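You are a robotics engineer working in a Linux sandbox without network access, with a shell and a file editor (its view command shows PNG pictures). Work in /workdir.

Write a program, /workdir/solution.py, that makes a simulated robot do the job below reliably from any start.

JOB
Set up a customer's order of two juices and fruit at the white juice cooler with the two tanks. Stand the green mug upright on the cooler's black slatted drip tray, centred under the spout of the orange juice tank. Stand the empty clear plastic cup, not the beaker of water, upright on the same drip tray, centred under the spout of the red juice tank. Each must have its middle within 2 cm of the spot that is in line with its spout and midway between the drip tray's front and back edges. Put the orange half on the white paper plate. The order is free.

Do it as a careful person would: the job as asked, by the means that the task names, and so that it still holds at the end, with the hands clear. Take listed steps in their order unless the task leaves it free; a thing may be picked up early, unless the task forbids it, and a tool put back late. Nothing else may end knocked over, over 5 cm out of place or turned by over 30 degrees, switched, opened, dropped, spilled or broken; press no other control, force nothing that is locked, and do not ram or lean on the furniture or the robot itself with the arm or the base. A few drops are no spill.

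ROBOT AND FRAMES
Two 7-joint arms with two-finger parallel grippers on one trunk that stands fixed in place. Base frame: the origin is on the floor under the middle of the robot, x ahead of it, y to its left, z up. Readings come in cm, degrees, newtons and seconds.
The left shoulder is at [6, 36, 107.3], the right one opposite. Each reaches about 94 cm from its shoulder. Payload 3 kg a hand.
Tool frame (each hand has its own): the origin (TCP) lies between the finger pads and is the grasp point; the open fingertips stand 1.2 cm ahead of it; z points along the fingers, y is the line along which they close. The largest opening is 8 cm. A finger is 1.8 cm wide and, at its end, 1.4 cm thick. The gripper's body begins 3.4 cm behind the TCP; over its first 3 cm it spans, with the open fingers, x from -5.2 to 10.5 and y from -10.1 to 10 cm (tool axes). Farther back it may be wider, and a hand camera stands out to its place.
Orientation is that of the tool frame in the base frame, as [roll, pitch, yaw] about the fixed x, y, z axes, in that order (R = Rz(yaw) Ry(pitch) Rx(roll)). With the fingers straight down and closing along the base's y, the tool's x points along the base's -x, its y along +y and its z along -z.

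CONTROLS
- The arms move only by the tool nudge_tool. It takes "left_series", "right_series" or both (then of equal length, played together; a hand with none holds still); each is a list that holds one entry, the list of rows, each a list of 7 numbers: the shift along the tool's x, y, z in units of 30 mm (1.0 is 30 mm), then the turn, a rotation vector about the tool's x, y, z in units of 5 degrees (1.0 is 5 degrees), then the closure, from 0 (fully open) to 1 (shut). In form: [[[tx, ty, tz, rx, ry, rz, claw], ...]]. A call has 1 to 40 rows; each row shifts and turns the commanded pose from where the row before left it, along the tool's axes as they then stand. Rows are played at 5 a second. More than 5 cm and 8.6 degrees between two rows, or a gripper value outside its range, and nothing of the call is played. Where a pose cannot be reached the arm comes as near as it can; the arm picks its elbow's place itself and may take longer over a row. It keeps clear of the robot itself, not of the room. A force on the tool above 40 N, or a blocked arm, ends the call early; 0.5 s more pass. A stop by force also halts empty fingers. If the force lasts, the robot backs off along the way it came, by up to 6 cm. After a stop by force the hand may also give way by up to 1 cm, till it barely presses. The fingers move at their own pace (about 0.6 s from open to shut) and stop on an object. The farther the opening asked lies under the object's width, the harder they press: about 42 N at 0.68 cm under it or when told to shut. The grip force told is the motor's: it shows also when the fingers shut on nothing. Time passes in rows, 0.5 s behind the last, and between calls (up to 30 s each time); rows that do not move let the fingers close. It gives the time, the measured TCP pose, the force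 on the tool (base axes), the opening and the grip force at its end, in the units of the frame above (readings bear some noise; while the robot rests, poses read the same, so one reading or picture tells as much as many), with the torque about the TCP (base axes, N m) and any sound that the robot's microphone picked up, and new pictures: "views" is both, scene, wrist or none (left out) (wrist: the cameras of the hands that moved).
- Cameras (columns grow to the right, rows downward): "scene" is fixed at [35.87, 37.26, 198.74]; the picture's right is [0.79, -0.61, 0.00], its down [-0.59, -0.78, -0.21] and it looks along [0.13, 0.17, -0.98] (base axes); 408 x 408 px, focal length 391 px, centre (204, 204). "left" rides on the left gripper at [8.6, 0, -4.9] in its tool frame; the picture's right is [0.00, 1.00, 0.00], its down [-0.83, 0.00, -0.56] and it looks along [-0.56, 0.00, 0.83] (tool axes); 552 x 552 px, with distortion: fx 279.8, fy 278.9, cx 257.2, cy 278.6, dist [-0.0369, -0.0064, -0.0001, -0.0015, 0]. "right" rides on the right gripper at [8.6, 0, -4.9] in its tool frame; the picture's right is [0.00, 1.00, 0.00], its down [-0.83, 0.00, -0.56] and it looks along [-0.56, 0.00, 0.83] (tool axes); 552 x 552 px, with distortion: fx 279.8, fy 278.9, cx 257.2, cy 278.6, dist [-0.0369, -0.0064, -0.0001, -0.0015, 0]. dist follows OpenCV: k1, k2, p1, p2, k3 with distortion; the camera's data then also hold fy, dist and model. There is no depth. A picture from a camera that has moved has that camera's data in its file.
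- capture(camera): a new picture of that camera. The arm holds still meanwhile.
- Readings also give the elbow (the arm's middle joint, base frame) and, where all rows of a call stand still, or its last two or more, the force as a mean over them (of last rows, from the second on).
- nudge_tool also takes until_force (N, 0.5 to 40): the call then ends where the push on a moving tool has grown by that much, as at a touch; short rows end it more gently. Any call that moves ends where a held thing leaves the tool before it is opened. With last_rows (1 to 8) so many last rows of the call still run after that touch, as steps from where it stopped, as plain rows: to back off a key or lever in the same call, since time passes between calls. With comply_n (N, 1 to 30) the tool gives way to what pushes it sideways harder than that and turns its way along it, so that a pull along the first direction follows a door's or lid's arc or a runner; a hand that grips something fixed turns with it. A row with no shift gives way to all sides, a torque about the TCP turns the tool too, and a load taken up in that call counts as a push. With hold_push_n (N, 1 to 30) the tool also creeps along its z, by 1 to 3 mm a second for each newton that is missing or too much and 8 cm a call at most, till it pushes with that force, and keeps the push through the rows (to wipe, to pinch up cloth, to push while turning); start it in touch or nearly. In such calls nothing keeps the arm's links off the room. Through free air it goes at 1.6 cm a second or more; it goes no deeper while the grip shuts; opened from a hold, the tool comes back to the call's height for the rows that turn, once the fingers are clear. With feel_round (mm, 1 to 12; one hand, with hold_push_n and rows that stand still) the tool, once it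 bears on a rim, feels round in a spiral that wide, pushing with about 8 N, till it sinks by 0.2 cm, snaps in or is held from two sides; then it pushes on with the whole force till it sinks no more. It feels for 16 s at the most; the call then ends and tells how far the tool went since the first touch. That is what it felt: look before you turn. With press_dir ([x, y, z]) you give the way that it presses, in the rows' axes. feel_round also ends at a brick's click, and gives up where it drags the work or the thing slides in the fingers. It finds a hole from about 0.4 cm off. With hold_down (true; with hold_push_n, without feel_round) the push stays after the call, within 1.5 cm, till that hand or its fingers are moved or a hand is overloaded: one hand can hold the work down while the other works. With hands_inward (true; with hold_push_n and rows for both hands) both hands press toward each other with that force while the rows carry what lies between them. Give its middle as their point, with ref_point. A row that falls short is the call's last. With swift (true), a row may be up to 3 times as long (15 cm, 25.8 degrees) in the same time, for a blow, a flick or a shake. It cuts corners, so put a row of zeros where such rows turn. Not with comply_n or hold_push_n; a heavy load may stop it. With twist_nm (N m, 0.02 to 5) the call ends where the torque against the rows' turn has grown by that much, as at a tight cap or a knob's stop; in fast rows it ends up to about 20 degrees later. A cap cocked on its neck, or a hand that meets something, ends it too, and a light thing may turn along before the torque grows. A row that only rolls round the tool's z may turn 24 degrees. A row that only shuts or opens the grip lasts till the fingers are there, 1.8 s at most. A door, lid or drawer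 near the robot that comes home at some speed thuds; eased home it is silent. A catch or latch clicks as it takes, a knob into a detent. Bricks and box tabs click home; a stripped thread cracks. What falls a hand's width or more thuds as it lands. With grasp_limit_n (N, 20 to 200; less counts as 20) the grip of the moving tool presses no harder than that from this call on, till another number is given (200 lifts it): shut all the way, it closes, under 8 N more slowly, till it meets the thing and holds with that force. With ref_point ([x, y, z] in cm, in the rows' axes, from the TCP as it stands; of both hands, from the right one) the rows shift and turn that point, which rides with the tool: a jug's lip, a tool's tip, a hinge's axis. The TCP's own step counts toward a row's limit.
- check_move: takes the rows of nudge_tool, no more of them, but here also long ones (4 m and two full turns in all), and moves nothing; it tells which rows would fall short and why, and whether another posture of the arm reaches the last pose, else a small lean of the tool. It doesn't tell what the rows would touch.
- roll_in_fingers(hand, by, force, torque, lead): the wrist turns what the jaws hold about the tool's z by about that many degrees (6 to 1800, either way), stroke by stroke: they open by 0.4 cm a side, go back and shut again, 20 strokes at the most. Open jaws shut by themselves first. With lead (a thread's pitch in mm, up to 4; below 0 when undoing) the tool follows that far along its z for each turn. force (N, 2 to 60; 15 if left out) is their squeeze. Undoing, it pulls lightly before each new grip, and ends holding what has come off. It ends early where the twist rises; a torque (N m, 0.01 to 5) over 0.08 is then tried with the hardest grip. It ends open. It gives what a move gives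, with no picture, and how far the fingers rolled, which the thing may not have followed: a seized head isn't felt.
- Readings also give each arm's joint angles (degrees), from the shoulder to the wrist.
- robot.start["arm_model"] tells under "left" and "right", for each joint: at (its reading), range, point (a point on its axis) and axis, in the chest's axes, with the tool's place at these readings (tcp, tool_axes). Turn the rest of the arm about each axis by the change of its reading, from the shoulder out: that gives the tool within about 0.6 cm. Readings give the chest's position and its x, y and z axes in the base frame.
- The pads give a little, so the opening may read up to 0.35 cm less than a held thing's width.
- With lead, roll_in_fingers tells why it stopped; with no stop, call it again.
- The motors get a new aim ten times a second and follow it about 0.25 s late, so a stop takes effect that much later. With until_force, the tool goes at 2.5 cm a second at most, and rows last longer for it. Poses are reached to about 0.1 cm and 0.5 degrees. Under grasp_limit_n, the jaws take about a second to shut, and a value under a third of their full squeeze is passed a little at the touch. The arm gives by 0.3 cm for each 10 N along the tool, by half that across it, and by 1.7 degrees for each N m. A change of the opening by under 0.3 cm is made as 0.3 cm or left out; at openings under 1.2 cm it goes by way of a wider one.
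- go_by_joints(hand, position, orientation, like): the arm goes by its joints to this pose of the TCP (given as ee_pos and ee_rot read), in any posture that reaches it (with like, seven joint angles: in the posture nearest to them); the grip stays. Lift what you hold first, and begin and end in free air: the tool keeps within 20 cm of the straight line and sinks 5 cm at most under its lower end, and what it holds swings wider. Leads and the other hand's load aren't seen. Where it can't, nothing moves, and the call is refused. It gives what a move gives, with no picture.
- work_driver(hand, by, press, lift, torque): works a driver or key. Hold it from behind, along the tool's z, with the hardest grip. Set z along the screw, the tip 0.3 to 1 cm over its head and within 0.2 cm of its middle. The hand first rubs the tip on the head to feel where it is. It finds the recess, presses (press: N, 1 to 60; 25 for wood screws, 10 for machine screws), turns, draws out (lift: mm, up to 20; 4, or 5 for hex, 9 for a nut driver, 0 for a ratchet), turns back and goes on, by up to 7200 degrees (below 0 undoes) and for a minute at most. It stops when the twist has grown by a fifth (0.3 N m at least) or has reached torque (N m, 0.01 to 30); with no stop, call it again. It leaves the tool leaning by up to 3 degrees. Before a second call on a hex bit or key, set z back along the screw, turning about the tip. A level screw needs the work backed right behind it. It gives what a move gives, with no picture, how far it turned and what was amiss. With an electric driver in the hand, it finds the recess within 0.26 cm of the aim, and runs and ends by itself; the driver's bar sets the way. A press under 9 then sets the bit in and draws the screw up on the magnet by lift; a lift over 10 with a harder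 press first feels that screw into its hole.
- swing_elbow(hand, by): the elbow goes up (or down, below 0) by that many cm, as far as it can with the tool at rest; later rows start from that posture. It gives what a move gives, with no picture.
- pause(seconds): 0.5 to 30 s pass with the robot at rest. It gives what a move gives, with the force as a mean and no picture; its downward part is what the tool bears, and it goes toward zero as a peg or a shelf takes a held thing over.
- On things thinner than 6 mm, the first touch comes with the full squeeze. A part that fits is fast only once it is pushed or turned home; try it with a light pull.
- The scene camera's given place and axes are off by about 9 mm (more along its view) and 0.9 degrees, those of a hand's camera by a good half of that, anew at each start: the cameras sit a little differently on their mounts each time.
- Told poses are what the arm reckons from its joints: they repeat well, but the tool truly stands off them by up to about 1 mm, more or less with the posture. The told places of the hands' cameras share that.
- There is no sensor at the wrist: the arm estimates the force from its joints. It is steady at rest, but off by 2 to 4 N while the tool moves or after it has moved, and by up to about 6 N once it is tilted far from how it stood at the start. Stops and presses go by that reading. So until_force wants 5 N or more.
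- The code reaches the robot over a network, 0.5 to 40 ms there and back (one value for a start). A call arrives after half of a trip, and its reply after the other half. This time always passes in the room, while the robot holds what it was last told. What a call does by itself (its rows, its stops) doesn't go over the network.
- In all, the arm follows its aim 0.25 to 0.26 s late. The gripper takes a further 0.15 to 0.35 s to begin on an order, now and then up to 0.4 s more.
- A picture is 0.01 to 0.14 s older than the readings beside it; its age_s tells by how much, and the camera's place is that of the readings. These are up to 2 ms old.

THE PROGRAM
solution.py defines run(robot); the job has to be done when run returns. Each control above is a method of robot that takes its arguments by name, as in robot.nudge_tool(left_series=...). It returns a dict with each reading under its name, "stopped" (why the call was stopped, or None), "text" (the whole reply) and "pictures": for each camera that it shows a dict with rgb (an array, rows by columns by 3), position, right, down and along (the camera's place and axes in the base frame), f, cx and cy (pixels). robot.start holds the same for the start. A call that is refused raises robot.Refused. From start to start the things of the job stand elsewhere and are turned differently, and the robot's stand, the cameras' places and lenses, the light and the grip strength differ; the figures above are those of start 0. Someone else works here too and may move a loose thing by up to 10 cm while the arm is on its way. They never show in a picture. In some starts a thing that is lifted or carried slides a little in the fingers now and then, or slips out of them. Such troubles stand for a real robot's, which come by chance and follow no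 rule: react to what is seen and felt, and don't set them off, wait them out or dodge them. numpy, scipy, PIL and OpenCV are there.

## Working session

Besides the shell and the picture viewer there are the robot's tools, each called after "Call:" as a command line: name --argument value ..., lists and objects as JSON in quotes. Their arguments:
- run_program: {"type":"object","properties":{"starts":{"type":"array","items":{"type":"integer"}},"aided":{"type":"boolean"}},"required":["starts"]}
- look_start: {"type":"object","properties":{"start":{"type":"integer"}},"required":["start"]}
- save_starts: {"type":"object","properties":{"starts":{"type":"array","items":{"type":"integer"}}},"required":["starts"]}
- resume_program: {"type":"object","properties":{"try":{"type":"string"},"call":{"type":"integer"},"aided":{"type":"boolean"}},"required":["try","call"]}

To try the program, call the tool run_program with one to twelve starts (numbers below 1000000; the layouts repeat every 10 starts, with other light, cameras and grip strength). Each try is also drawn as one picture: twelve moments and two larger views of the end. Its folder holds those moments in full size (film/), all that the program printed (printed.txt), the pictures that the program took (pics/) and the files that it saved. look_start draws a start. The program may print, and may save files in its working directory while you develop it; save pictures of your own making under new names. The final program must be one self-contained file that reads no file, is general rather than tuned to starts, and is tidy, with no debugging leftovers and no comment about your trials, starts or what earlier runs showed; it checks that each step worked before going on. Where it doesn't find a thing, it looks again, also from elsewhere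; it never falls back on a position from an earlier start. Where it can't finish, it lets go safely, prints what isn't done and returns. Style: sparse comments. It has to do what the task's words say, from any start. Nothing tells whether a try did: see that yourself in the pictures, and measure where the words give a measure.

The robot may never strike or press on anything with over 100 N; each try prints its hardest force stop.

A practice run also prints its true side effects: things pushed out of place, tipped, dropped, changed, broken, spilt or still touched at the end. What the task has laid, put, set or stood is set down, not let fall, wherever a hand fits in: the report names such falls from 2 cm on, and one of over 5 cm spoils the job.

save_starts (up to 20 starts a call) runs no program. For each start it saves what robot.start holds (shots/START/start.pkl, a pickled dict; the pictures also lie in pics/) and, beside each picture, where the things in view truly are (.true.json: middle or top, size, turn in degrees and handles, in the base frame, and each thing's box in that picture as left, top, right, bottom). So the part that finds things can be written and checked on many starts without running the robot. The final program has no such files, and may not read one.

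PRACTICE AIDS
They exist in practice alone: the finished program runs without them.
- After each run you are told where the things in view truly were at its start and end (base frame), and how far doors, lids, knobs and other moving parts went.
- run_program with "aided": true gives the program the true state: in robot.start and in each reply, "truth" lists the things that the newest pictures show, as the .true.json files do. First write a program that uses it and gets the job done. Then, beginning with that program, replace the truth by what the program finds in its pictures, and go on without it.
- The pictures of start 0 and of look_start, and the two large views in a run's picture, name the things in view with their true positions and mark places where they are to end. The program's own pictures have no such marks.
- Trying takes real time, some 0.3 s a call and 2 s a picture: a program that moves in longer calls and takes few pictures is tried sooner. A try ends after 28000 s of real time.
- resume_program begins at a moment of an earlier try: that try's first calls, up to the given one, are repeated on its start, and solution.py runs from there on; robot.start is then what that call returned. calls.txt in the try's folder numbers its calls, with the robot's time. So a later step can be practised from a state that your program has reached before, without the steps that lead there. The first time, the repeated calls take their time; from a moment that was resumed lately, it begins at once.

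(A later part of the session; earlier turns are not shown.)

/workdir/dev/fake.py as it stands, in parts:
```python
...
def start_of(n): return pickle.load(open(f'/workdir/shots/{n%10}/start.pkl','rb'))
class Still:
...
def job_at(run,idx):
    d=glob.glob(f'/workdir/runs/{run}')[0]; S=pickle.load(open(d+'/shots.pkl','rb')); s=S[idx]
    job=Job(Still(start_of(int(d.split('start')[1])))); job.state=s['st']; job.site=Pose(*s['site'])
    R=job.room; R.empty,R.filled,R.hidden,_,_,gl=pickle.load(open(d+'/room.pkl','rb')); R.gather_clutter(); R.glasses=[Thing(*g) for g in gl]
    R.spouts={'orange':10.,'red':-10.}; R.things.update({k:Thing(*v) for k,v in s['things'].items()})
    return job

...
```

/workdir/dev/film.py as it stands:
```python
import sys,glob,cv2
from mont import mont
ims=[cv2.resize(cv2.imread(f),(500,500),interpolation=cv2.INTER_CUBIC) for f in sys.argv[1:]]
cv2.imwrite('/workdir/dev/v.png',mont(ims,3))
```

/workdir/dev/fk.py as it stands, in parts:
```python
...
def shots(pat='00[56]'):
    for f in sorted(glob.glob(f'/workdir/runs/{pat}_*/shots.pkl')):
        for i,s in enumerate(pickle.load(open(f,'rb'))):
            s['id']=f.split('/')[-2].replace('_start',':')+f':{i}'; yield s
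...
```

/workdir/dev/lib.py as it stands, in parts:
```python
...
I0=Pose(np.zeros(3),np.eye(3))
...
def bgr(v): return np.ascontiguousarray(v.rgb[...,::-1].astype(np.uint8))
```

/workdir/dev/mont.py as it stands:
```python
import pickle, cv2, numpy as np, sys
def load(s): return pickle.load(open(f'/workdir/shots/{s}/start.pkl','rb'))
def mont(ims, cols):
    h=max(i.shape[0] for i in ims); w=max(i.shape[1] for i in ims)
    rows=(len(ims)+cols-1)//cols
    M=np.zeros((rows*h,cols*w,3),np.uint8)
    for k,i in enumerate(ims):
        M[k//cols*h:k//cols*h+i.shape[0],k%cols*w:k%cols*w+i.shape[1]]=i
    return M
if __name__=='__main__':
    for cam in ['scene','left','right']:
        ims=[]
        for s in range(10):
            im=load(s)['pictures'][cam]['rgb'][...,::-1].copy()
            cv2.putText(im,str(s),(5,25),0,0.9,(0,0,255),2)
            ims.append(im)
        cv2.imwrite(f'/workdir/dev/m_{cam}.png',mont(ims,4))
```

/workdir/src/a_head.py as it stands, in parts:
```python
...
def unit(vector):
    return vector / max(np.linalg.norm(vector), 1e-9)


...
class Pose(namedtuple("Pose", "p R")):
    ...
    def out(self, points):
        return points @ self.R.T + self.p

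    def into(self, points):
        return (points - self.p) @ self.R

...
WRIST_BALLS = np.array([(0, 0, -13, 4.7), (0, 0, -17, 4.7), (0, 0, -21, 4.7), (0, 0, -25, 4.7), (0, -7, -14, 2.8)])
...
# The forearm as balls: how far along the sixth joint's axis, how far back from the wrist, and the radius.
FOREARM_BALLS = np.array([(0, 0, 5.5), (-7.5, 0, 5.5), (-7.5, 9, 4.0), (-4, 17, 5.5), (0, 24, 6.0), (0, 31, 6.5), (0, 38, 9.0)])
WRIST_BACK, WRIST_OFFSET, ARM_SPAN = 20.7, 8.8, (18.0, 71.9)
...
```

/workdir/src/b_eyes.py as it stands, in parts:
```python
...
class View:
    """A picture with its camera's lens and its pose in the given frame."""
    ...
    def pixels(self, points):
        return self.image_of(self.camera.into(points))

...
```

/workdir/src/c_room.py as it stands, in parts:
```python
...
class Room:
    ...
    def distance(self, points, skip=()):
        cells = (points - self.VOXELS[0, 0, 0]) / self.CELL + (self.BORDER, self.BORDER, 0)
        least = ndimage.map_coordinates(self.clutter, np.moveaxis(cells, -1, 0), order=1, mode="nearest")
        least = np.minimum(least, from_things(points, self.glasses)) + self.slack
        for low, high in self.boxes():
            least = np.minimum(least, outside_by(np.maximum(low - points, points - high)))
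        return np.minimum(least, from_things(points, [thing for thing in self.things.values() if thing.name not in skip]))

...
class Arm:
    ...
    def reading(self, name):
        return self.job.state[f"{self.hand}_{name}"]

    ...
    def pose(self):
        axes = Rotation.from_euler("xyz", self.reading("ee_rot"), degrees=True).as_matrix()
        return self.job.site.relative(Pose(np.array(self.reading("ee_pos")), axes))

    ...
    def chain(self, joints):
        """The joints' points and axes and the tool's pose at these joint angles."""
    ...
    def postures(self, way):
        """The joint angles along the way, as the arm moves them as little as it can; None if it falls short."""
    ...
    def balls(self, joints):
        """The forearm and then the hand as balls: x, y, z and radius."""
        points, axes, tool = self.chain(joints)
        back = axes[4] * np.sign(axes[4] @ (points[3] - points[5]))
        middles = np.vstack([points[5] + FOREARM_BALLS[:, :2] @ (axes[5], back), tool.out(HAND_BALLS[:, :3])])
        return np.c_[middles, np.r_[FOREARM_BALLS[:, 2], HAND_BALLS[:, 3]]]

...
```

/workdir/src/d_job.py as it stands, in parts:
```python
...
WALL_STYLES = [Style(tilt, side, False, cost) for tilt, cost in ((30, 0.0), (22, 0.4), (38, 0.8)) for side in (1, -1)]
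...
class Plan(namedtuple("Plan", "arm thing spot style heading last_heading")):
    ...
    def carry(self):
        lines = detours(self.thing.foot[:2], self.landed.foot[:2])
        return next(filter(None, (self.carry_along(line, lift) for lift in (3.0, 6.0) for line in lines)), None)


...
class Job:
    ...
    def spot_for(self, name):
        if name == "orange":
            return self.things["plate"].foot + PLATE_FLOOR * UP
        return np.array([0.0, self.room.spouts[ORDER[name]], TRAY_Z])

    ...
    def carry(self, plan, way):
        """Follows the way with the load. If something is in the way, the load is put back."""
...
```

```bash
cd /workdir && sed -n 16,60p runs/009_start47/log.txt | cut -c1-200; echo; grep -n -A32 "pick_up(<left mug" runs/009_start48/log.txt | cut -c1-220 | head -36; ls runs/009_start47/film
```

```text
[28/87] survey((view7, view7, view7)) -> None plate [11.7 78.6 80. ] None TRUE [11.66 78.64 80.  ] h None tilt 0; orange [26.9 61.  80. ] None TRUE [27.3  60.98 80.  ] h None tilt 0; mug [-4.7 45.  80
[28/131]       left 14 rows -> [-14.3 104.9 118. ] w 7.99 F [0.4, 0.6, 1.4]  
[48/131]     choose(cup) -> (<right cup [-0.7 25.4 80. ] h None (30, -1, False) -60.0->-15.0>, (P[-14.  -31.1 118. ], P[-14.   -2.8 118. ], P[-14.   25.5 118. ], P[-4.6 25.5 99. ]))
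[48/136]       right 3 rows -> [-13.8 -31.1 118. ] w 3.57 F [-0.3, -0.3, 0.0]  
[50/149]       right 23 rows -> [-4.7 25.6 99. ] w 3.57 F [-0.3, -1.1, 0.3]  
[55/151]     update(cup, view8) -> 0.52 now [-0.21 25.58 80.  ] h None miss 35.80 TRUE [-0.13 25.22 80.  ] h None tilt 0
[55/160]       right 7 rows -> [-3.  23.9 92.6] w 3.57 F [-0.7, 0.3, 0.5]  
[58/164]       right 2 rows -> [-4.1 25.7 99. ] w 3.57 F [0.2, -1.5, -1.9]  
[59/166]     choose(cup) -> (<right cup [-0.2 25.6 80. ] h None (30, -1, False) -45.0->-15.0>, (P[-4.  25.2 99. ], P[-4.  24.7 99. ]))
[59/169]       right 3 rows -> [-4.1 25.7 99. ] w 3.57 F [0.4, -1.7, -1.7]  
[61/171]       right 2 rows -> [-3.9 24.8 99. ] w 3.57 F [-1.1, -1.6, -1.9]  
[62/173]     update(cup, view10) -> 0.28 now [-0.47 25.69 80.  ] h None miss 35.91 TRUE [-0.13 25.22 80.  ] h None tilt 0
[62/182]       right 7 rows -> [-2.8 23.3 92.5] w 3.57 F [-0.3, -0.5, -1.0]  
[65/184]   approach(cup) -> <right cup [-0.5 25.7 80. ] h None (30, -1, False) -45.0->-15.0>
[65/190]       right 9 rows -> [-2.8 23.4 87.9] w 3.57 F [-0.4, -2.5, 0.9]  
[68/197]       right 3 rows -> [-2.8 23.4 87.9] w 0.48 F [-0.3, -2.4, 0.8]  
[70/197]   pick_up(<right cup [-0.5 25.7 80. ] h None (30, -1, False) -45.0->-15.0>) -> None
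[70/205]       right 5 rows -> [-2.9 23.3 92.2] w 0.48 F [1.1, -2.0, -0.4]  
[72/230]       right 25 rows -> [ -1.9 -12.6  95.2] w 0.48 F [0.4, -1.2, -1.2] stopped in row 25 (right hand): the arm was blocked; the commanded pose is now the measured one 
[79/265]       right 40 rows -> [-2.5 18.  95.2] w 0.48 F [-0.7, -2.2, 0.2]  
[87/272]       right 8 rows -> [-2.8 23.3 92.2] w 0.48 F [0.1, -1.7, 1.8]  
[89/287]       right 20 rows -> [-2.8 23.3 88. ] w 0.48 F [1.0, -0.6, 0.5] stopped in row 20 (right hand): touch 
[94/292]       right 3 rows -> [-2.7 23.4 88. ] w 3.57 F [1.0, -0.6, 0.2]  
[95/296]       right 5 rows -> [-2.8 23.4 92.6] w 3.57 F [-0.5, -0.8, 0.4]  
[97/296]     set_down(<right cup [-0.5 25.7 80. ] h None (30, -1, False) -45.0->-15.0>, P[-2.8 23.4 88. ]) -> None
[97/296]   carry(<right cup [-0.5 25.7 80. ] h None (30, -1, False) -45.0->-15.0>, [25]) TROUBLE the cup could not be carried through (stopped in row 25 (right hand): the arm was blocked; the commande
[97/296] transfer(cup) TROUBLE the cup could not be carried through (stopped in row 25 (right hand): the arm was blocked; the commanded pose is now the measured one)
[97/302]       right 8 rows -> [ -6.4  25.7 103.1] w 3.57 F [0.5, -1.8, -1.2]  
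[99/304]   look([-0.5 25.7 83. ], 0, (10, 25, 0), 28) -> view12
[99/304]   update(cup, view12) -> 0.42 now [-0.27 25.32 80.  ] h None miss 35.54 TRUE [7.000e-02 2.532e+01 8.000e+01] h None tilt 0
[99/304] look_for(cup) -> None
[99/310]     choose(cup) -> (<right cup [-0.3 25.3 80. ] h None (30, -1, False) -15.0->-15.0>, (P[ -4.7  24.2 101.1], P[-3.1 22.6 99. ]))
[99/313]       right 3 rows -> [ -6.4  25.7 103.1] w 3.57 F [0.7, -2.6, -0.6]  
[102/316]       right 4 rows -> [-3.1 22.7 99. ] w 3.57 F [-1.0, -2.0, 0.1]  
[104/318]     update(cup, view13) -> 0.22 now [-0.25 25.53 80.  ] h None miss 35.75 TRUE [7.000e-02 2.532e+01 8.000e+01] h None tilt 0
[104/326]       right 7 rows -> [-1.1 22.4 92.6] w 3.57 F [-0.2, -3.1, -1.4]  
[107/327]   approach(cup) -> <right cup [-0.2 25.5 80. ] h None (30, -1, False) -15.0->-15.0>
[107/333]       right 10 rows -> [-1.1 22.3 88. ] w 3.57 F [0.9, -2.7, 0.2]  
[110/343]       right 3 rows -> [-1.2 22.3 88. ] w 0.48 F [-0.7, -1.3, 0.3]  
[112/343]   pick_up(<right cup [-0.2 25.5 80. ] h None (30, -1, False) -15.0->-15.0>) -> None
[112/348]       right 5 rows -> [-1.1 22.3 92.2] w 0.48 F [-1.1, -3.3, -0.9]  
[114/369]       right 25 rows -> [ -0.8 -13.1  95.4] w 0.48 F [-1.3, -1.0, 0.2] stopped in row 25 (right hand): the arm was blocked; the commanded pose is now the measured one 
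[120/388]       right 26 rows -> [-1.3 22.4 92.3] w 0.48 F [-1.8, -2.9, -0.6]  
[126/403]       right 20 rows -> [-1.1 22.4 87.9] w 0.48 F [0.7, -2.2, -0.3] stopped in row 20 (right hand): touch 
[130/407]       right 3 rows -> [-1.1 22.4 87.9] w 3.57 F [0.9, -1.6, -0.8]  

47:[106/304]   pick_up(<left mug [11.7 38.1 80. ] h -90.0 (30, 1, False) 15.0->15.0>) -> None
48-[106/310]       left 3 rows -> [10.8 41.5 90.8] w 0.54 F [0.1, -0.2, -2.3]  
49-[108/330]       left 22 rows -> [-1.  14.5 95.1] w 0.58 F [-0.8, 0.4, -2.1]  
50-[112/330]   carry(<left mug [11.7 38.1 80. ] h -90.0 (30, 1, False) 15.0->15.0>, [22]) -> None
51-[112/339]       left 15 rows -> [-1.  14.6 93.8] w 0.54 F [0.3, 0.1, -2.6] stopped in row 7 (left hand): touch 
52-[114/344]       left 10 rows -> [-1.  14.5 93.8] w 0.54 F [-0.1, -0.4, -2.6] stopped in row 3 (left hand): touch 
53-[116/348]       left 3 rows -> [-1.  14.5 93.8] w 3.57 F [-0.5, -0.9, 0.0]  
54-[117/352]       left 5 rows -> [-1.  14.5 98.2] w 3.57 F [0.9, -0.8, -1.6]  
55-[119/352]   set_down(<left mug [11.7 38.1 80. ] h -90.0 (30, 1, False) 15.0->15.0>, P[-0.9 14.5 92.1]) -> None
56-[119/354]   update(mug, view13, 5.00) -> 1.33 now [ 1.   11.95 84.2 ] h -90.0 miss 2.08 TRUE [ 0.91 12.2  84.2 ] h -86 tilt 0
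57-[119/354] transfer(mug) -> None
58-[119/368]       left 22 rows -> [-40.5  89.8 118.2] w 3.57 F [1.3, 0.8, 0.0]  
59-[124/368]       choose(mug) TROUBLE there is no clear way to move the mug
60-[124/368]     choose(mug) TROUBLE there is no clear way to move the mug
61-[124/368]   approach(mug) TROUBLE there is no clear way to move the mug
62-[124/368] transfer(mug) TROUBLE there is no clear way to move the mug
63-[124/383]       left 22 rows -> [-11.1  12.  104.3] w 3.57 F [0.5, -1.2, -0.6]  
64-[130/384]   look([ 1.  11.9 87.2], 0, (30, 20, 40), 28) -> view14
65-[130/384]   update(mug, view14) -> 0.13 now [ 0.97 12.07 84.2 ] h -90.0 miss 2.18 TRUE [ 0.91 12.2  84.2 ] h -86 tilt 0
66-[130/384] look_for(mug) -> None
67-[130/388]     choose(orange) -> (<left orange [-1.9 53.4 80. ] h None (0, 0, False) 0.0->0.0>, (P[-6.5 32.7 99.3], P[-1.9 53.4 94.4]))
68-[130/393]       left 3 rows -> [-11.2  12.  104.3] w 7.96 F [0.3, -0.5, -0.6]  
69-[134/401]       left 12 rows -> [-1.8 53.5 94.4] w 7.96 F [-0.6, 1.9, 1.8]  
70-[137/402]     update(orange, view15) -> 0.07 now [-1.97 53.41 80.  ] h None miss 21.55 TRUE [-2.   53.49 80.  ] h None tilt 0
71-[137/412]       left 9 rows -> [-1.9 53.2 85.9] w 7.96 F [-1.0, 1.2, -0.6]  
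72-[142/414]   approach(orange) -> <left orange [-2.  53.4 80. ] h None (0, 0, False) 0.0->0.0>
73-[142/421]       left 10 rows -> [-2.1 53.5 81.4] w 7.96 F [0.1, 0.8, 1.4]  
74-[144/426]       left 3 rows -> [-2.1 53.5 81.4] w 6.22 F [0.5, 1.1, 1.4]  
75-[146/426]   pick_up(<left orange [-2.  53.4 80. ] h None (0, 0, False) 0.0->0.0>) -> None
76-[146/430]       left 4 rows -> [-2.  53.4 84.5] w 5.85 F [0.4, 1.4, -0.2] stopped in row 4 (left hand): the held thing left the tool; the commanded pose is now the measured one 
77-[147/433]       left 1 rows -> [-2.  53.5 84.5] w 2.86 F [-1.0, 1.2, 0.2]  
78-[149/436]       left 16 rows -> [-1.9 53.4 84.6] w 0.0 F [-1.9, 1.8, 4.7] stopped in row 2 (left hand): touch 
79-[150/439]       left 3 rows -> [-1.9 53.5 84.6] w 0.0 F [-2.0, 0.5, 2.8] stopped in row 1 (left hand): the force on the tool passed its limit at 40 N (the readings are from after the stop); the commanded pose is now t
--
149:[240/693]   pick_up(<left mug [ 0.8 11.9 84.2] h -85.0 (38, 1, False) 22.5->22.5>) -> None
150-[240/698]       left 4 rows -> [-0.5 15.1 95. ] w 0.61 F [0.2, 0.2, -2.5]  
00_0s.png
01_27s.png
02_55s.png
03_79s.png
04_107s.png
05_130s.png
06_165s.png
07_201s.png
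08_254s.png
09_357s.png
10_481s.png
11_616s.png
```

```bash
cd /workdir && grep -n -B3 -A50 "passed its limit" runs/009_start48/log.txt | cut -c1-200 | head -64
```

```text
76-[146/430]       left 4 rows -> [-2.  53.4 84.5] w 5.85 F [0.4, 1.4, -0.2] stopped in row 4 (left hand): the held thing left the tool; the commanded pose is now the measured one 
77-[147/433]       left 1 rows -> [-2.  53.5 84.5] w 2.86 F [-1.0, 1.2, 0.2]  
78-[149/436]       left 16 rows -> [-1.9 53.4 84.6] w 0.0 F [-1.9, 1.8, 4.7] stopped in row 2 (left hand): touch 
79:[150/439]       left 3 rows -> [-1.9 53.5 84.6] w 0.0 F [-2.0, 0.5, 2.8] stopped in row 1 (left hand): the force on the tool passed its limit at 40 N (the readings are from after the stop); the com
80-[150/443]       left 5 rows -> [-2.  53.4 89. ] w 7.99 F [-1.8, 1.2, -1.1]  
81-[152/443]     set_down(<left orange [-2.  53.4 80. ] h None (0, 0, False) 0.0->0.0>, P[-2.  53.4 81.4]) -> None
82-[152/443]   carry(<left orange [-2.  53.4 80. ] h None (0, 0, False) 0.0->0.0>, [16]) TROUBLE the orange could not be carried through (stopped in row 4 (left hand): the held thing left the tool; th
83-[152/443] transfer(orange) TROUBLE the orange could not be carried through (stopped in row 4 (left hand): the held thing left the tool; the commanded pose is now the measured one)
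84-[152/447]       left 4 rows -> [ -7.9  53.4 103.2] w 7.99 F [0.1, 0.4, 0.0]  
85-[153/448]   look([-2.  53.4 83. ], 0, (10, 25, 0), 28) -> view17
86-[153/448]   update(orange, view17) -> 0.13 now [-1.84 53.43 80.  ] h None miss 21.50 TRUE [-1.9  53.49 80.  ] h None tilt 0
87-[153/448] look_for(orange) -> None
88-[153/453]     choose(orange) -> (<left orange [-1.8 53.4 80. ] h None (0, 0, False) 7.5->0.0>, (P[-4.9 53.4 98.8], P[-1.8 53.4 94.4]))
89-[153/455]       left 3 rows -> [ -7.9  53.4 103.1] w 7.99 F [0.5, 0.9, -0.3]  
90-[156/458]       left 4 rows -> [-1.9 53.4 94.5] w 7.99 F [-0.7, 0.4, 0.7]  
91-[158/460]     update(orange, view18) -> 0.08 now [-1.91 53.47 80.  ] h None miss 21.48 TRUE [-1.9  53.49 80.  ] h None tilt 0
92-[158/469]       left 9 rows -> [-1.9 53.4 85.9] w 7.99 F [1.2, 0.2, 0.7]  
93-[162/471]   approach(orange) -> <left orange [-1.9 53.5 80. ] h None (0, 0, False) 7.5->0.0>
94-[162/478]       left 10 rows -> [-1.9 53.6 81.4] w 7.99 F [-0.6, 0.9, 0.1]  
95-[165/484]       left 3 rows -> [-1.9 53.6 81.4] w 6.22 F [-0.1, 0.7, 0.1]  
96-[167/484]   pick_up(<left orange [-1.9 53.5 80. ] h None (0, 0, False) 7.5->0.0>) -> None
97-[167/489]       left 4 rows -> [-1.8 53.4 84.4] w 6.22 F [0.4, -0.5, -0.7]  
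98-[168/503]       left 15 rows -> [ 3.7 74.2 85. ] w 6.22 F [0.1, 0.5, -2.7]  
99-[172/503]   carry(<left orange [-1.9 53.5 80. ] h None (0, 0, False) 7.5->0.0>, [16]) -> None
100-[172/504]     update(plate, view20) -> 0.20 now [ 3.69 74.   80.  ] h None miss 0.00 TRUE [ 3.88 74.02 80.  ] h None tilt 0
101-[172/504]   follow_plate(<left orange [-1.9 53.5 80. ] h None (0, 0, False) 7.5->0.0>) -> <left orange [-1.9 53.5 80. ] h None (0, 0, False) 7.5->0.0>
102-[172/518]       left 16 rows -> [ 3.7 74.1 81.8] w 6.22 F [0.8, 1.0, 0.5] stopped in row 16 (left hand): touch 
103-[176/522]       left 3 rows -> [ 3.7 74.2 81.8] w 7.99 F [1.4, 1.0, 0.4]  
104-[177/526]       left 5 rows -> [ 3.7 74.2 86.2] w 7.99 F [-1.1, 0.2, -1.0]  
105-[179/526]   set_down(<left orange [-1.9 53.5 80. ] h None (0, 0, False) 7.5->0.0>, P[ 3.7 74.2 81.9]) -> None
106-[179/527]   update(orange, view21, 5.00) -> 0.52 now [ 3.95 74.18 80.  ] h None miss 0.55 TRUE [ 3.68 74.22 80.4 ] h None tilt 0
107-[179/527] transfer(orange) -> None
108-[179/534]       left 6 rows -> [ -4.4  74.  106.4] w 7.99 F [0.3, -0.5, -0.5]  
109-[181/535]   look([ 3.8 74.1 83. ], 0, (10, 25, 0), 32) -> view22
110-[181/535] confirm((plate, orange), (10, 25, 0)) -> None
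111-[181/551]       left 20 rows -> [-15.1   1.  106.7] w 7.99 F [0.4, 0.5, -0.2]  
112-[187/553]   look([ 0.5  0.9 87.2], 0, (30, 20, 40), 32) -> view23
113-[187/553] confirm((mug, cup), (30, 20, 40)) -> None
114-[187/572]       left 24 rows -> [-40.4  89.6 118.4] w 7.99 F [0.3, 0.7, 0.6]  
115-[194/572]     choose(mug) -> (<right mug [ 1.  12.1 84.2] h -90.0 (38, 1, False) 22.5->30.0>, (P[-39.5 -46.1 118. ], P[-30.8 -15.8 118. ], P[-22.   14.5 118. ], P[ -2.2  14.5 103.1]))
116-[194/575]       right 3 rows -> [-39.5 -46.1 118. ] w 3.57 F [0.0, 1.1, -0.1]  
117-[195/588]       right 24 rows -> [ -2.3  14.5 103. ] w 3.57 F [-3.7, -0.4, -0.2]  
118-[201/590]     update(mug, view24) -> 0.33 now [ 0.74 11.84 84.2 ] h -90.0 miss 1.86 TRUE [ 0.91 12.2  84.2 ] h -86 tilt 0
119-[201/592]       right 7 rows -> [ -2.2  14.6 102.9] w 3.57 F [-1.4, 0.5, -1.8] stopped in row 2 (right hand): touch 
120-[202/592]   approach(mug) TROUBLE the right hand did not get there (stopped in row 2 (right hand): touch)
121-[202/592] transfer(mug) TROUBLE the right hand did not get there (stopped in row 2 (right hand): touch)
122-[202/597]       right 4 rows -> [-11.7  11.9 104.2] w 3.57 F [-1.0, 0.7, -0.2]  
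123-[204/598]   look([ 0.7 11.8 87.2], 0, (30, 20, 40), 28) -> view25
124-[204/598]   update(mug, view25) -> 0.47 now [ 1.21 11.89 84.2 ] h -90.0 miss 2.13 TRUE [ 0.91 12.2  84.2 ] h -86 tilt 0
125-[204/598] look_for(mug) -> None
126-[204/609]       right 18 rows -> [-39.5 -46.2 118.2] w 3.57 F [-0.5, 1.4, -0.4]  
127-[209/609]       choose(mug) TROUBLE there is no clear way to move the mug
128-[209/609]     choose(mug) TROUBLE there is no clear way to move the mug
129-[209/609]   approach(mug) TROUBLE there is no clear way to move the mug
```

```bash
cd /workdir/dev && python3 film.py ../runs/009_start47/film/03_79s.png ../runs/009_start47/film/04_107s.png ../runs/009_start47/film/07_201s.png; cat > t26.py <<'EOF'
from fake import *
job=job_at('009_start47',11); arm=job.arms[1]
print(arm.pose.p,arm.joints,arm.reading('elbow'))
plan=Plan(arm,job.things['cup'],job.spot_for('cup'),WALL_STYLES[1],-45.,-15.)
way=[plan.pick]+plan.carry()+plan.leaving
P=arm.postures(way)
for q in P[::4]+P[-8:]:
    b=arm.balls(q)[:7]; print(q.round(0),arm.chain(q)[2].p,(job.room.distance(b[:,:3])-b[:,3]).round(1),b[0,:3],b[1,:3],arm.chain(q)[0][3])
EOF
python3 t26.py; grep -n "check " ../runs/009_start47/log.txt | cut -c1-250;  grep -n "blocked" ../runs/009_start47/log.txt | grep rows | cut -c1-150
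```

```text
[-2.83 23.33 92.47] [-41.1 -69.2  92.6 150.1  62.4  44.5  48. ] [-11.0, -10.29, 118.2]
[-41. -69.  93. 150.  62.  44.  48.] [-2.81 23.36 92.45] [15.9 14.5 24.4 30.8 33.6 34.6 32.6] [-19.37  28.75 106.69] [-19.7   21.62 109.  ] [-56.88  26.5  118.16]
[-41. -69.  93. 150.  63.  44.  48.] [-2.86 23.3  92.22] [15.9 14.5 24.4 30.8 33.7 34.7 32.6] [-19.39  28.64 106.51] [-19.72  21.5  108.79] [-56.77  26.47 118.41]
[-39. -66.  86. 156.  63.  41.  37.] [-2.62 18.72 95.19] [14.5 15.2 24.9 30.4 36.6 36.3 33.2] [-19.37  24.53 109.03] [-20.47  17.31 110.74] [-56.92  25.32 120.56]
[-41. -60.  84. 162.  69.  33.  21.] [-2.33 12.59 95.18] [13.7 16.1 25.1 29.2 33.9 37.  33.7] [-19.02  19.42 108.62] [-21.4   12.34 109.27] [-54.87  24.68 123.81]
[-45. -52.  80. 166.  77.  26.  -1.] [-2.02  6.47 95.18] [12.7 16.6 24.7 27.2 30.  34.9 34.5] [-18.    14.8  108.64] [-21.93   8.45 107.9 ] [-51.11  23.55 127.88]
[-51. -44.  74. 166.  85.  21. -26.] [-1.68  0.4  95.19] [10.7 16.2 23.3 24.3 25.3 29.3 31.5] [-16.05  10.23 109.43] [-21.47   5.57 107.17] [-46.34  21.45 131.78]
[-59. -37.  68. 164.  91.  22. -49.] [-1.32 -5.66 95.21] [ 8.4 14.7 21.1 21.1 21.1 24.5 25.9] [-13.73   4.74 110.83] [-19.98   2.25 107.52] [-41.76  18.97 134.38]
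[-69. -31.  63. 161.  90.  25. -67.] [ -0.98 -11.71  95.21] [ 6.6 13.1 18.9 18.3 17.7 20.6 21.5] [-11.94  -1.73 112.13] [-18.4   -2.51 108.4 ] [-37.59  15.5  136.38]
[-72. -26.  62. 160.  90.  23. -73.] [ -0.86 -13.19  94.45] [ 6.  12.4 18.1 17.3 16.6 19.3 20. ] [-11.26  -3.39 111.82] [-17.74  -3.57 108.05] [-36.17  13.11 137.33]
[-62. -46.  48. 171.  80.  37. -64.] [ -6.85 -13.19  98.2 ] [13.2 19.6 25.4 24.8 24.3 27.1 28. ] [-18.48  -3.54 114.86] [-24.88  -4.92 111.2 ] [-43.65  20.48 133.1 ]
[-74. -25.  64. 160.  93.  22. -75.] [ -0.92 -13.11  93.74] [ 5.7 12.2 17.8 16.9 16.1 18.7 19.4] [-11.02  -3.32 111.29] [-17.49  -3.22 107.51] [-35.59  12.71 137.41]
[-77. -21.  68. 158.  97.  19. -81.] [ -0.92 -13.08  92.27] [ 5.  11.5 16.8 15.8 15.  17.5 18.1] [-10.27  -3.35 110.27] [-16.69  -2.52 106.48] [-34.37  10.65 137.95]
[-72. -26.  62. 160.  90.  23. -73.] [ -0.86 -13.19  94.45] [ 6.  12.4 18.1 17.3 16.6 19.3 20. ] [-11.26  -3.39 111.82] [-17.74  -3.57 108.05] [-36.17  13.11 137.33]
[-69. -32.  58. 161.  84.  28. -66.] [ -0.86 -13.19  96.7 ] [ 6.8 13.3 19.2 18.6 18.1 21.  21.9] [-12.12  -3.47 113.58] [-18.55  -4.5  109.87] [-37.88  15.4  136.45]
[-66. -36.  55. 164.  83.  31. -66.] [ -2.85 -13.19  97.2 ] [ 8.9 15.3 21.2 20.6 20.1 23.  23.9] [-14.2   -3.49 114.02] [-20.63  -4.59 110.33] [-39.72  17.23 135.54]
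[-64. -41.  51. 167.  82.  34. -65.] [ -4.85 -13.19  97.7 ] [11.  17.4 23.3 22.7 22.1 25.  25.9] [-16.32  -3.51 114.45] [-22.74  -4.74 110.77] [-41.65  18.91 134.43]
[-62. -46.  48. 171.  80.  37. -64.] [ -6.85 -13.19  98.2 ] [13.2 19.6 25.4 24.8 24.3 27.1 28. ] [-18.48  -3.54 114.86] [-24.88  -4.92 111.2 ] [-43.65  20.48 133.1 ]
[-76. -69.  59. 173.  88.  62. -65.] [ -8.86 -13.19  98.7 ] [15.  21.4 25.9 24.  22.4 24.5 25.7] [-20.27  -3.5  115.49] [-26.69  -4.67 111.8 ] [-39.97  29.77 122.43]
116:[227/708]       check left_ 19 rows: left hand would fall short: row 13 (row 13: the arm would meet the other arm; short by 2.1 cm and 1.0 degrees; another posture of the arm reaches the 
117:[227/710]       check left_ 19 rows: left hand would fall short: row 13 (row 13: the arm would meet the other arm; short by 3.2 cm and 0.0 degrees; another posture of the arm reaches the 
34:[72/230]       right 25 rows -> [ -1.9 -12.6  95.2] w 0.48 F [0.4, -1.2, -1.2] stopped in row 25 (right hand): the arm was blocked; the commanded p
57:[114/369]       right 25 rows -> [ -0.8 -13.1  95.4] w 0.48 F [-1.3, -1.0, 0.2] stopped in row 25 (right hand): the arm was blocked; the commanded 
79:[150/488]       right 25 rows -> [ -2.  -13.   95.3] w 0.51 F [0.1, -2.7, -0.4] stopped in row 25 (right hand): the arm was blocked; the commanded 
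102:[194/628]       right 28 rows -> [ -2.  -13.1  95.2] w 0.48 F [-0.4, -2.2, 0.7] stopped in row 28 (right hand): the arm was blocked (forearm on so
```

View /workdir/dev/v.png

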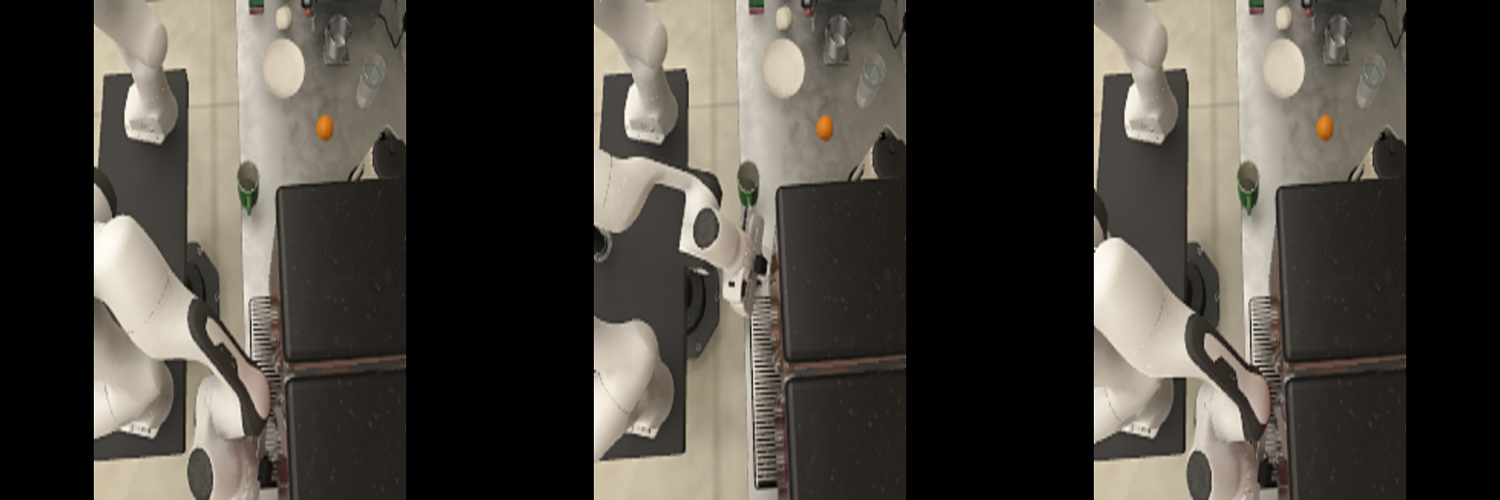

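```bash
cd /workdir/dev && cat > t27.py <<'EOF'
from fake import *
job=job_at('009_start47',11)
for arm in job.arms:
    p,a,t=arm.chain(arm.joints); z=t.R[:,2]; off=t.p-p[5]; off-=z*(off@z)
    print(arm.hand,'off',np.linalg.norm(off).round(2),'axis6.(z x off)',(a[5]@np.cross(z,unit(off))).round(2),'axis7.z',(a[6]@z).round(2),'axis5.back',(a[4]@unit(p[3]-p[5])).round(2))
    print(arm.model['axis'].round(2).tolist(), arm.model['range'].T)
# predicted wrist in the scene picture
S=pickle.load(open('/workdir/runs/009_start47/shots.pkl','rb')); v=View(S[0]['pic'],job.site); print(S[0]['cam'],v.rgb.shape)
im=cv2.imread('/workdir/runs/009_start47/film/03_79s.png'); print(im.shape)
arm=job.arms[1]; im=cv2.resize(im,None,fx=3,fy=3,interpolation=cv2.INTER_CUBIC); H,W=im.shape[:2]
k=H/v.rgb.shape[0]; ox=(W-k*v.rgb.shape[1])/2
for b in arm.balls(np.array([-69,-31,63,161,90,25,-67.])):
    c=v.pixels(b[:3])*k+(ox,0); cv2.circle(im,tuple(c.astype(int)),int(k*b[3]*v.focus[0]/v.camera.into(b[:3])[2]),(0,0,255),1)
cv2.imwrite('v.png',im)
EOF
python3 t27.py
```

```text
left off 8.81 axis6.(z x off) -1.0 axis7.z -1.0 axis5.back 0.98
[[0.0, 0.0, -1.0], [0.14, 0.99, 0.0], [0.29, -0.04, -0.96], [0.3, 0.95, 0.05], [-0.9, 0.26, 0.35], [0.28, 0.96, 0.0], [-0.0, -0.0, 1.0]] [[-164.  -99. -164.    6. -164.  -33. -209.]
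 [ 164.   99.  164.  174.  164.  179.  119.]]
right off 8.8 axis6.(z x off) -1.0 axis7.z 1.0 axis5.back -0.98
[[0.0, 0.0, 1.0], [-0.39, 0.92, 0.0], [-0.55, -0.23, 0.8], [-0.46, 0.89, -0.06], [0.79, 0.38, -0.48], [-0.43, 0.9, 0.0], [-0.0, 0.0, -1.0]] [[-164.  -99. -164.    6. -164.  -33. -209.]
 [ 164.   99.  164.  174.  164.  179.  119.]]
scene (408, 408, 3)
(400, 640, 3)
```

View /workdir/dev/v.png

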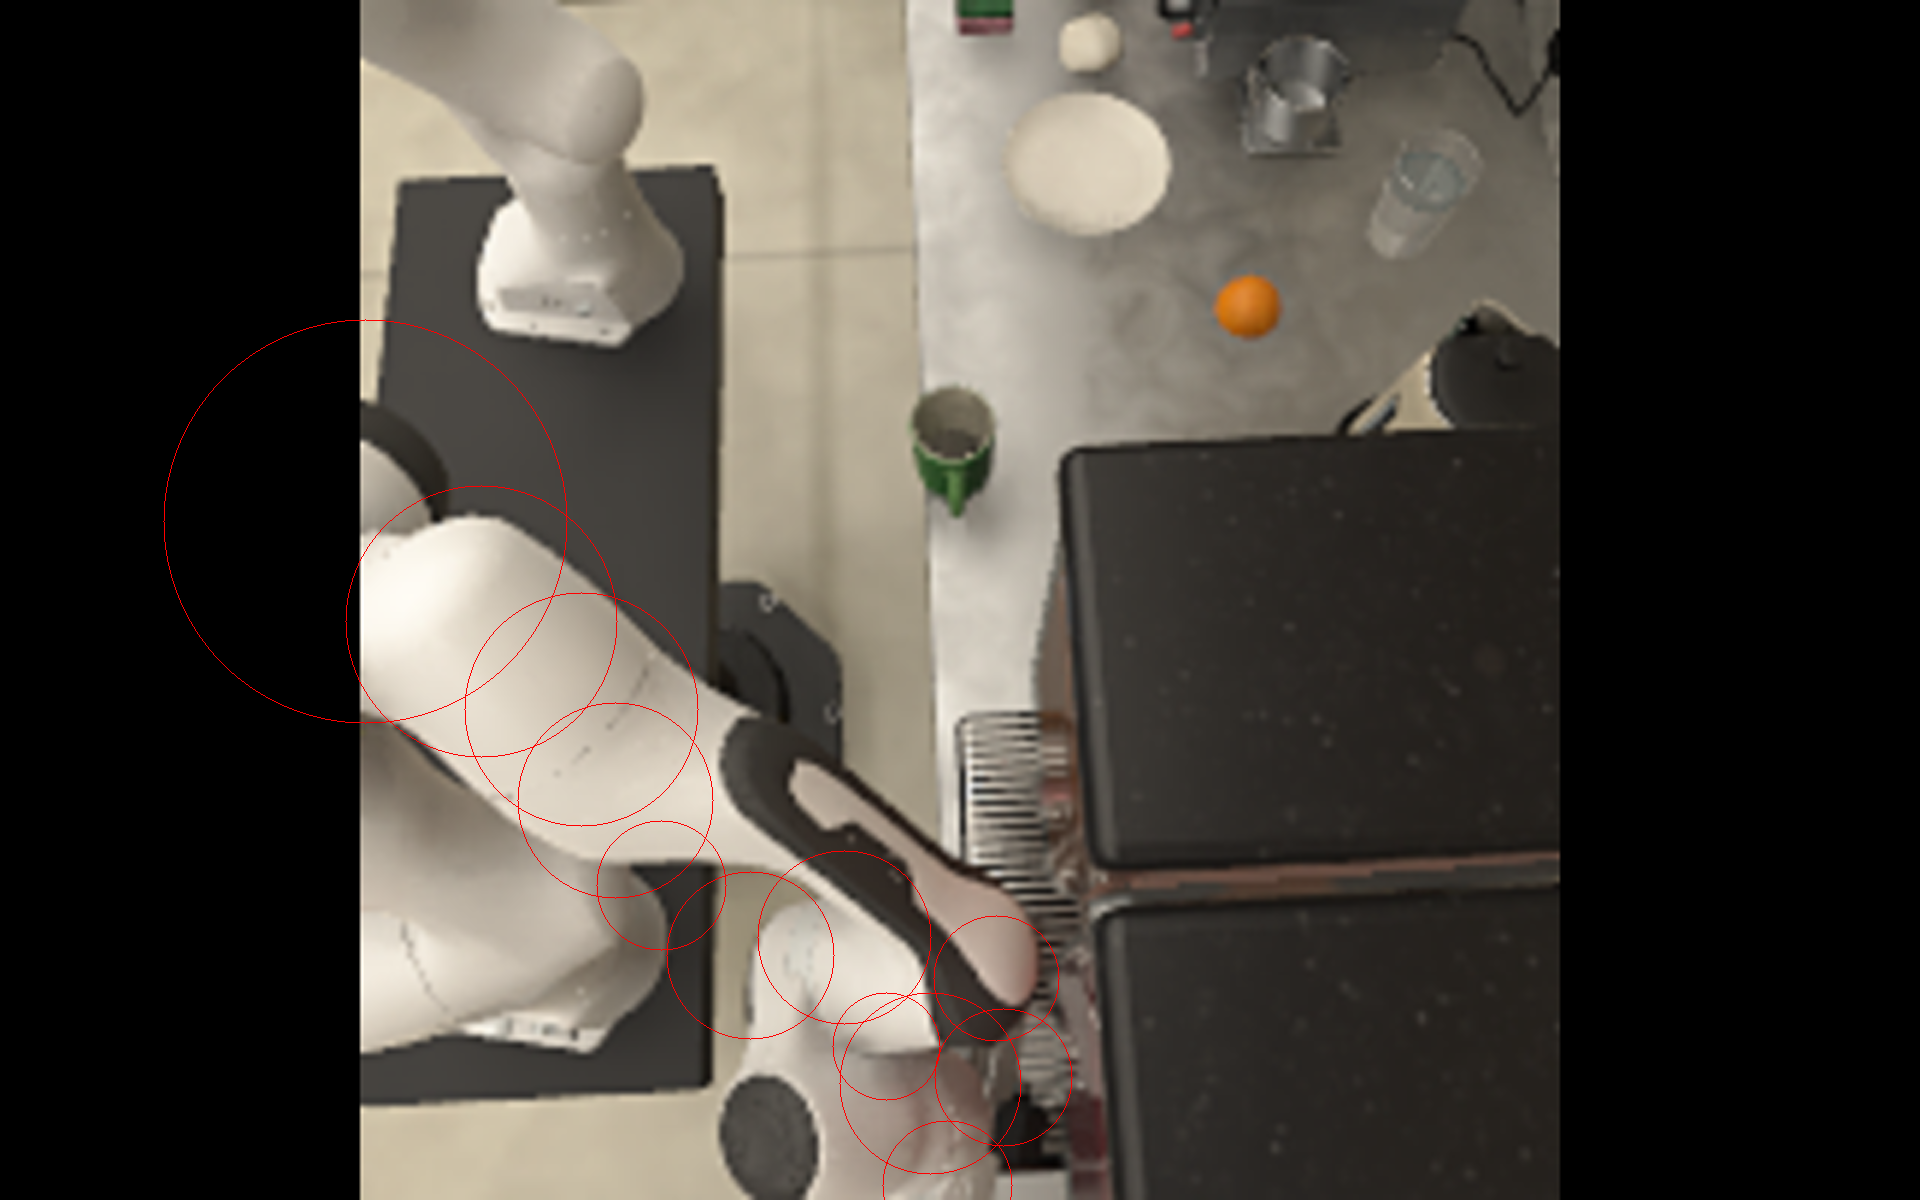

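```bash
cd /workdir && sed -i 's/(0, 0, 5.5), (-7.5, 0, 5.5), (-7.5, 9, 4.0), (-4, 17, 5.5)/(0, 0, 5.5), (7.5, 0, 5.5), (7.5, 9, 4.0), (4, 17, 5.5)/' src/a_head.py && cd dev && cat > t28.py <<'EOF'
from fake import *
ims=[]
for n in (1,3,4,7,8,2):
    st=start_of(n); job=Job(Still(st)); v=View(st['pictures']['scene'],I0); k=1.25
    im=cv2.resize(bgr(v),None,fx=k,fy=k,interpolation=cv2.INTER_CUBIC)
    for arm in job.arms:
        for b in np.vstack([arm.balls(arm.joints)[:7],np.c_[arm.pose.out(WRIST_BALLS[:,:3]),WRIST_BALLS[:,3]]]):
            c=v.pixels(b[:3])*k; cv2.circle(im,tuple(c.astype(int)),int(k*b[3]*v.focus[0]/v.camera.into(b[:3])[2]),(0,0,255) if arm.hand=='left' else (255,0,0),1)
    ims.append(im)
cv2.imwrite('v.png',mont(ims,3))
EOF
python3 t28.py
```

```text
(no output)
```

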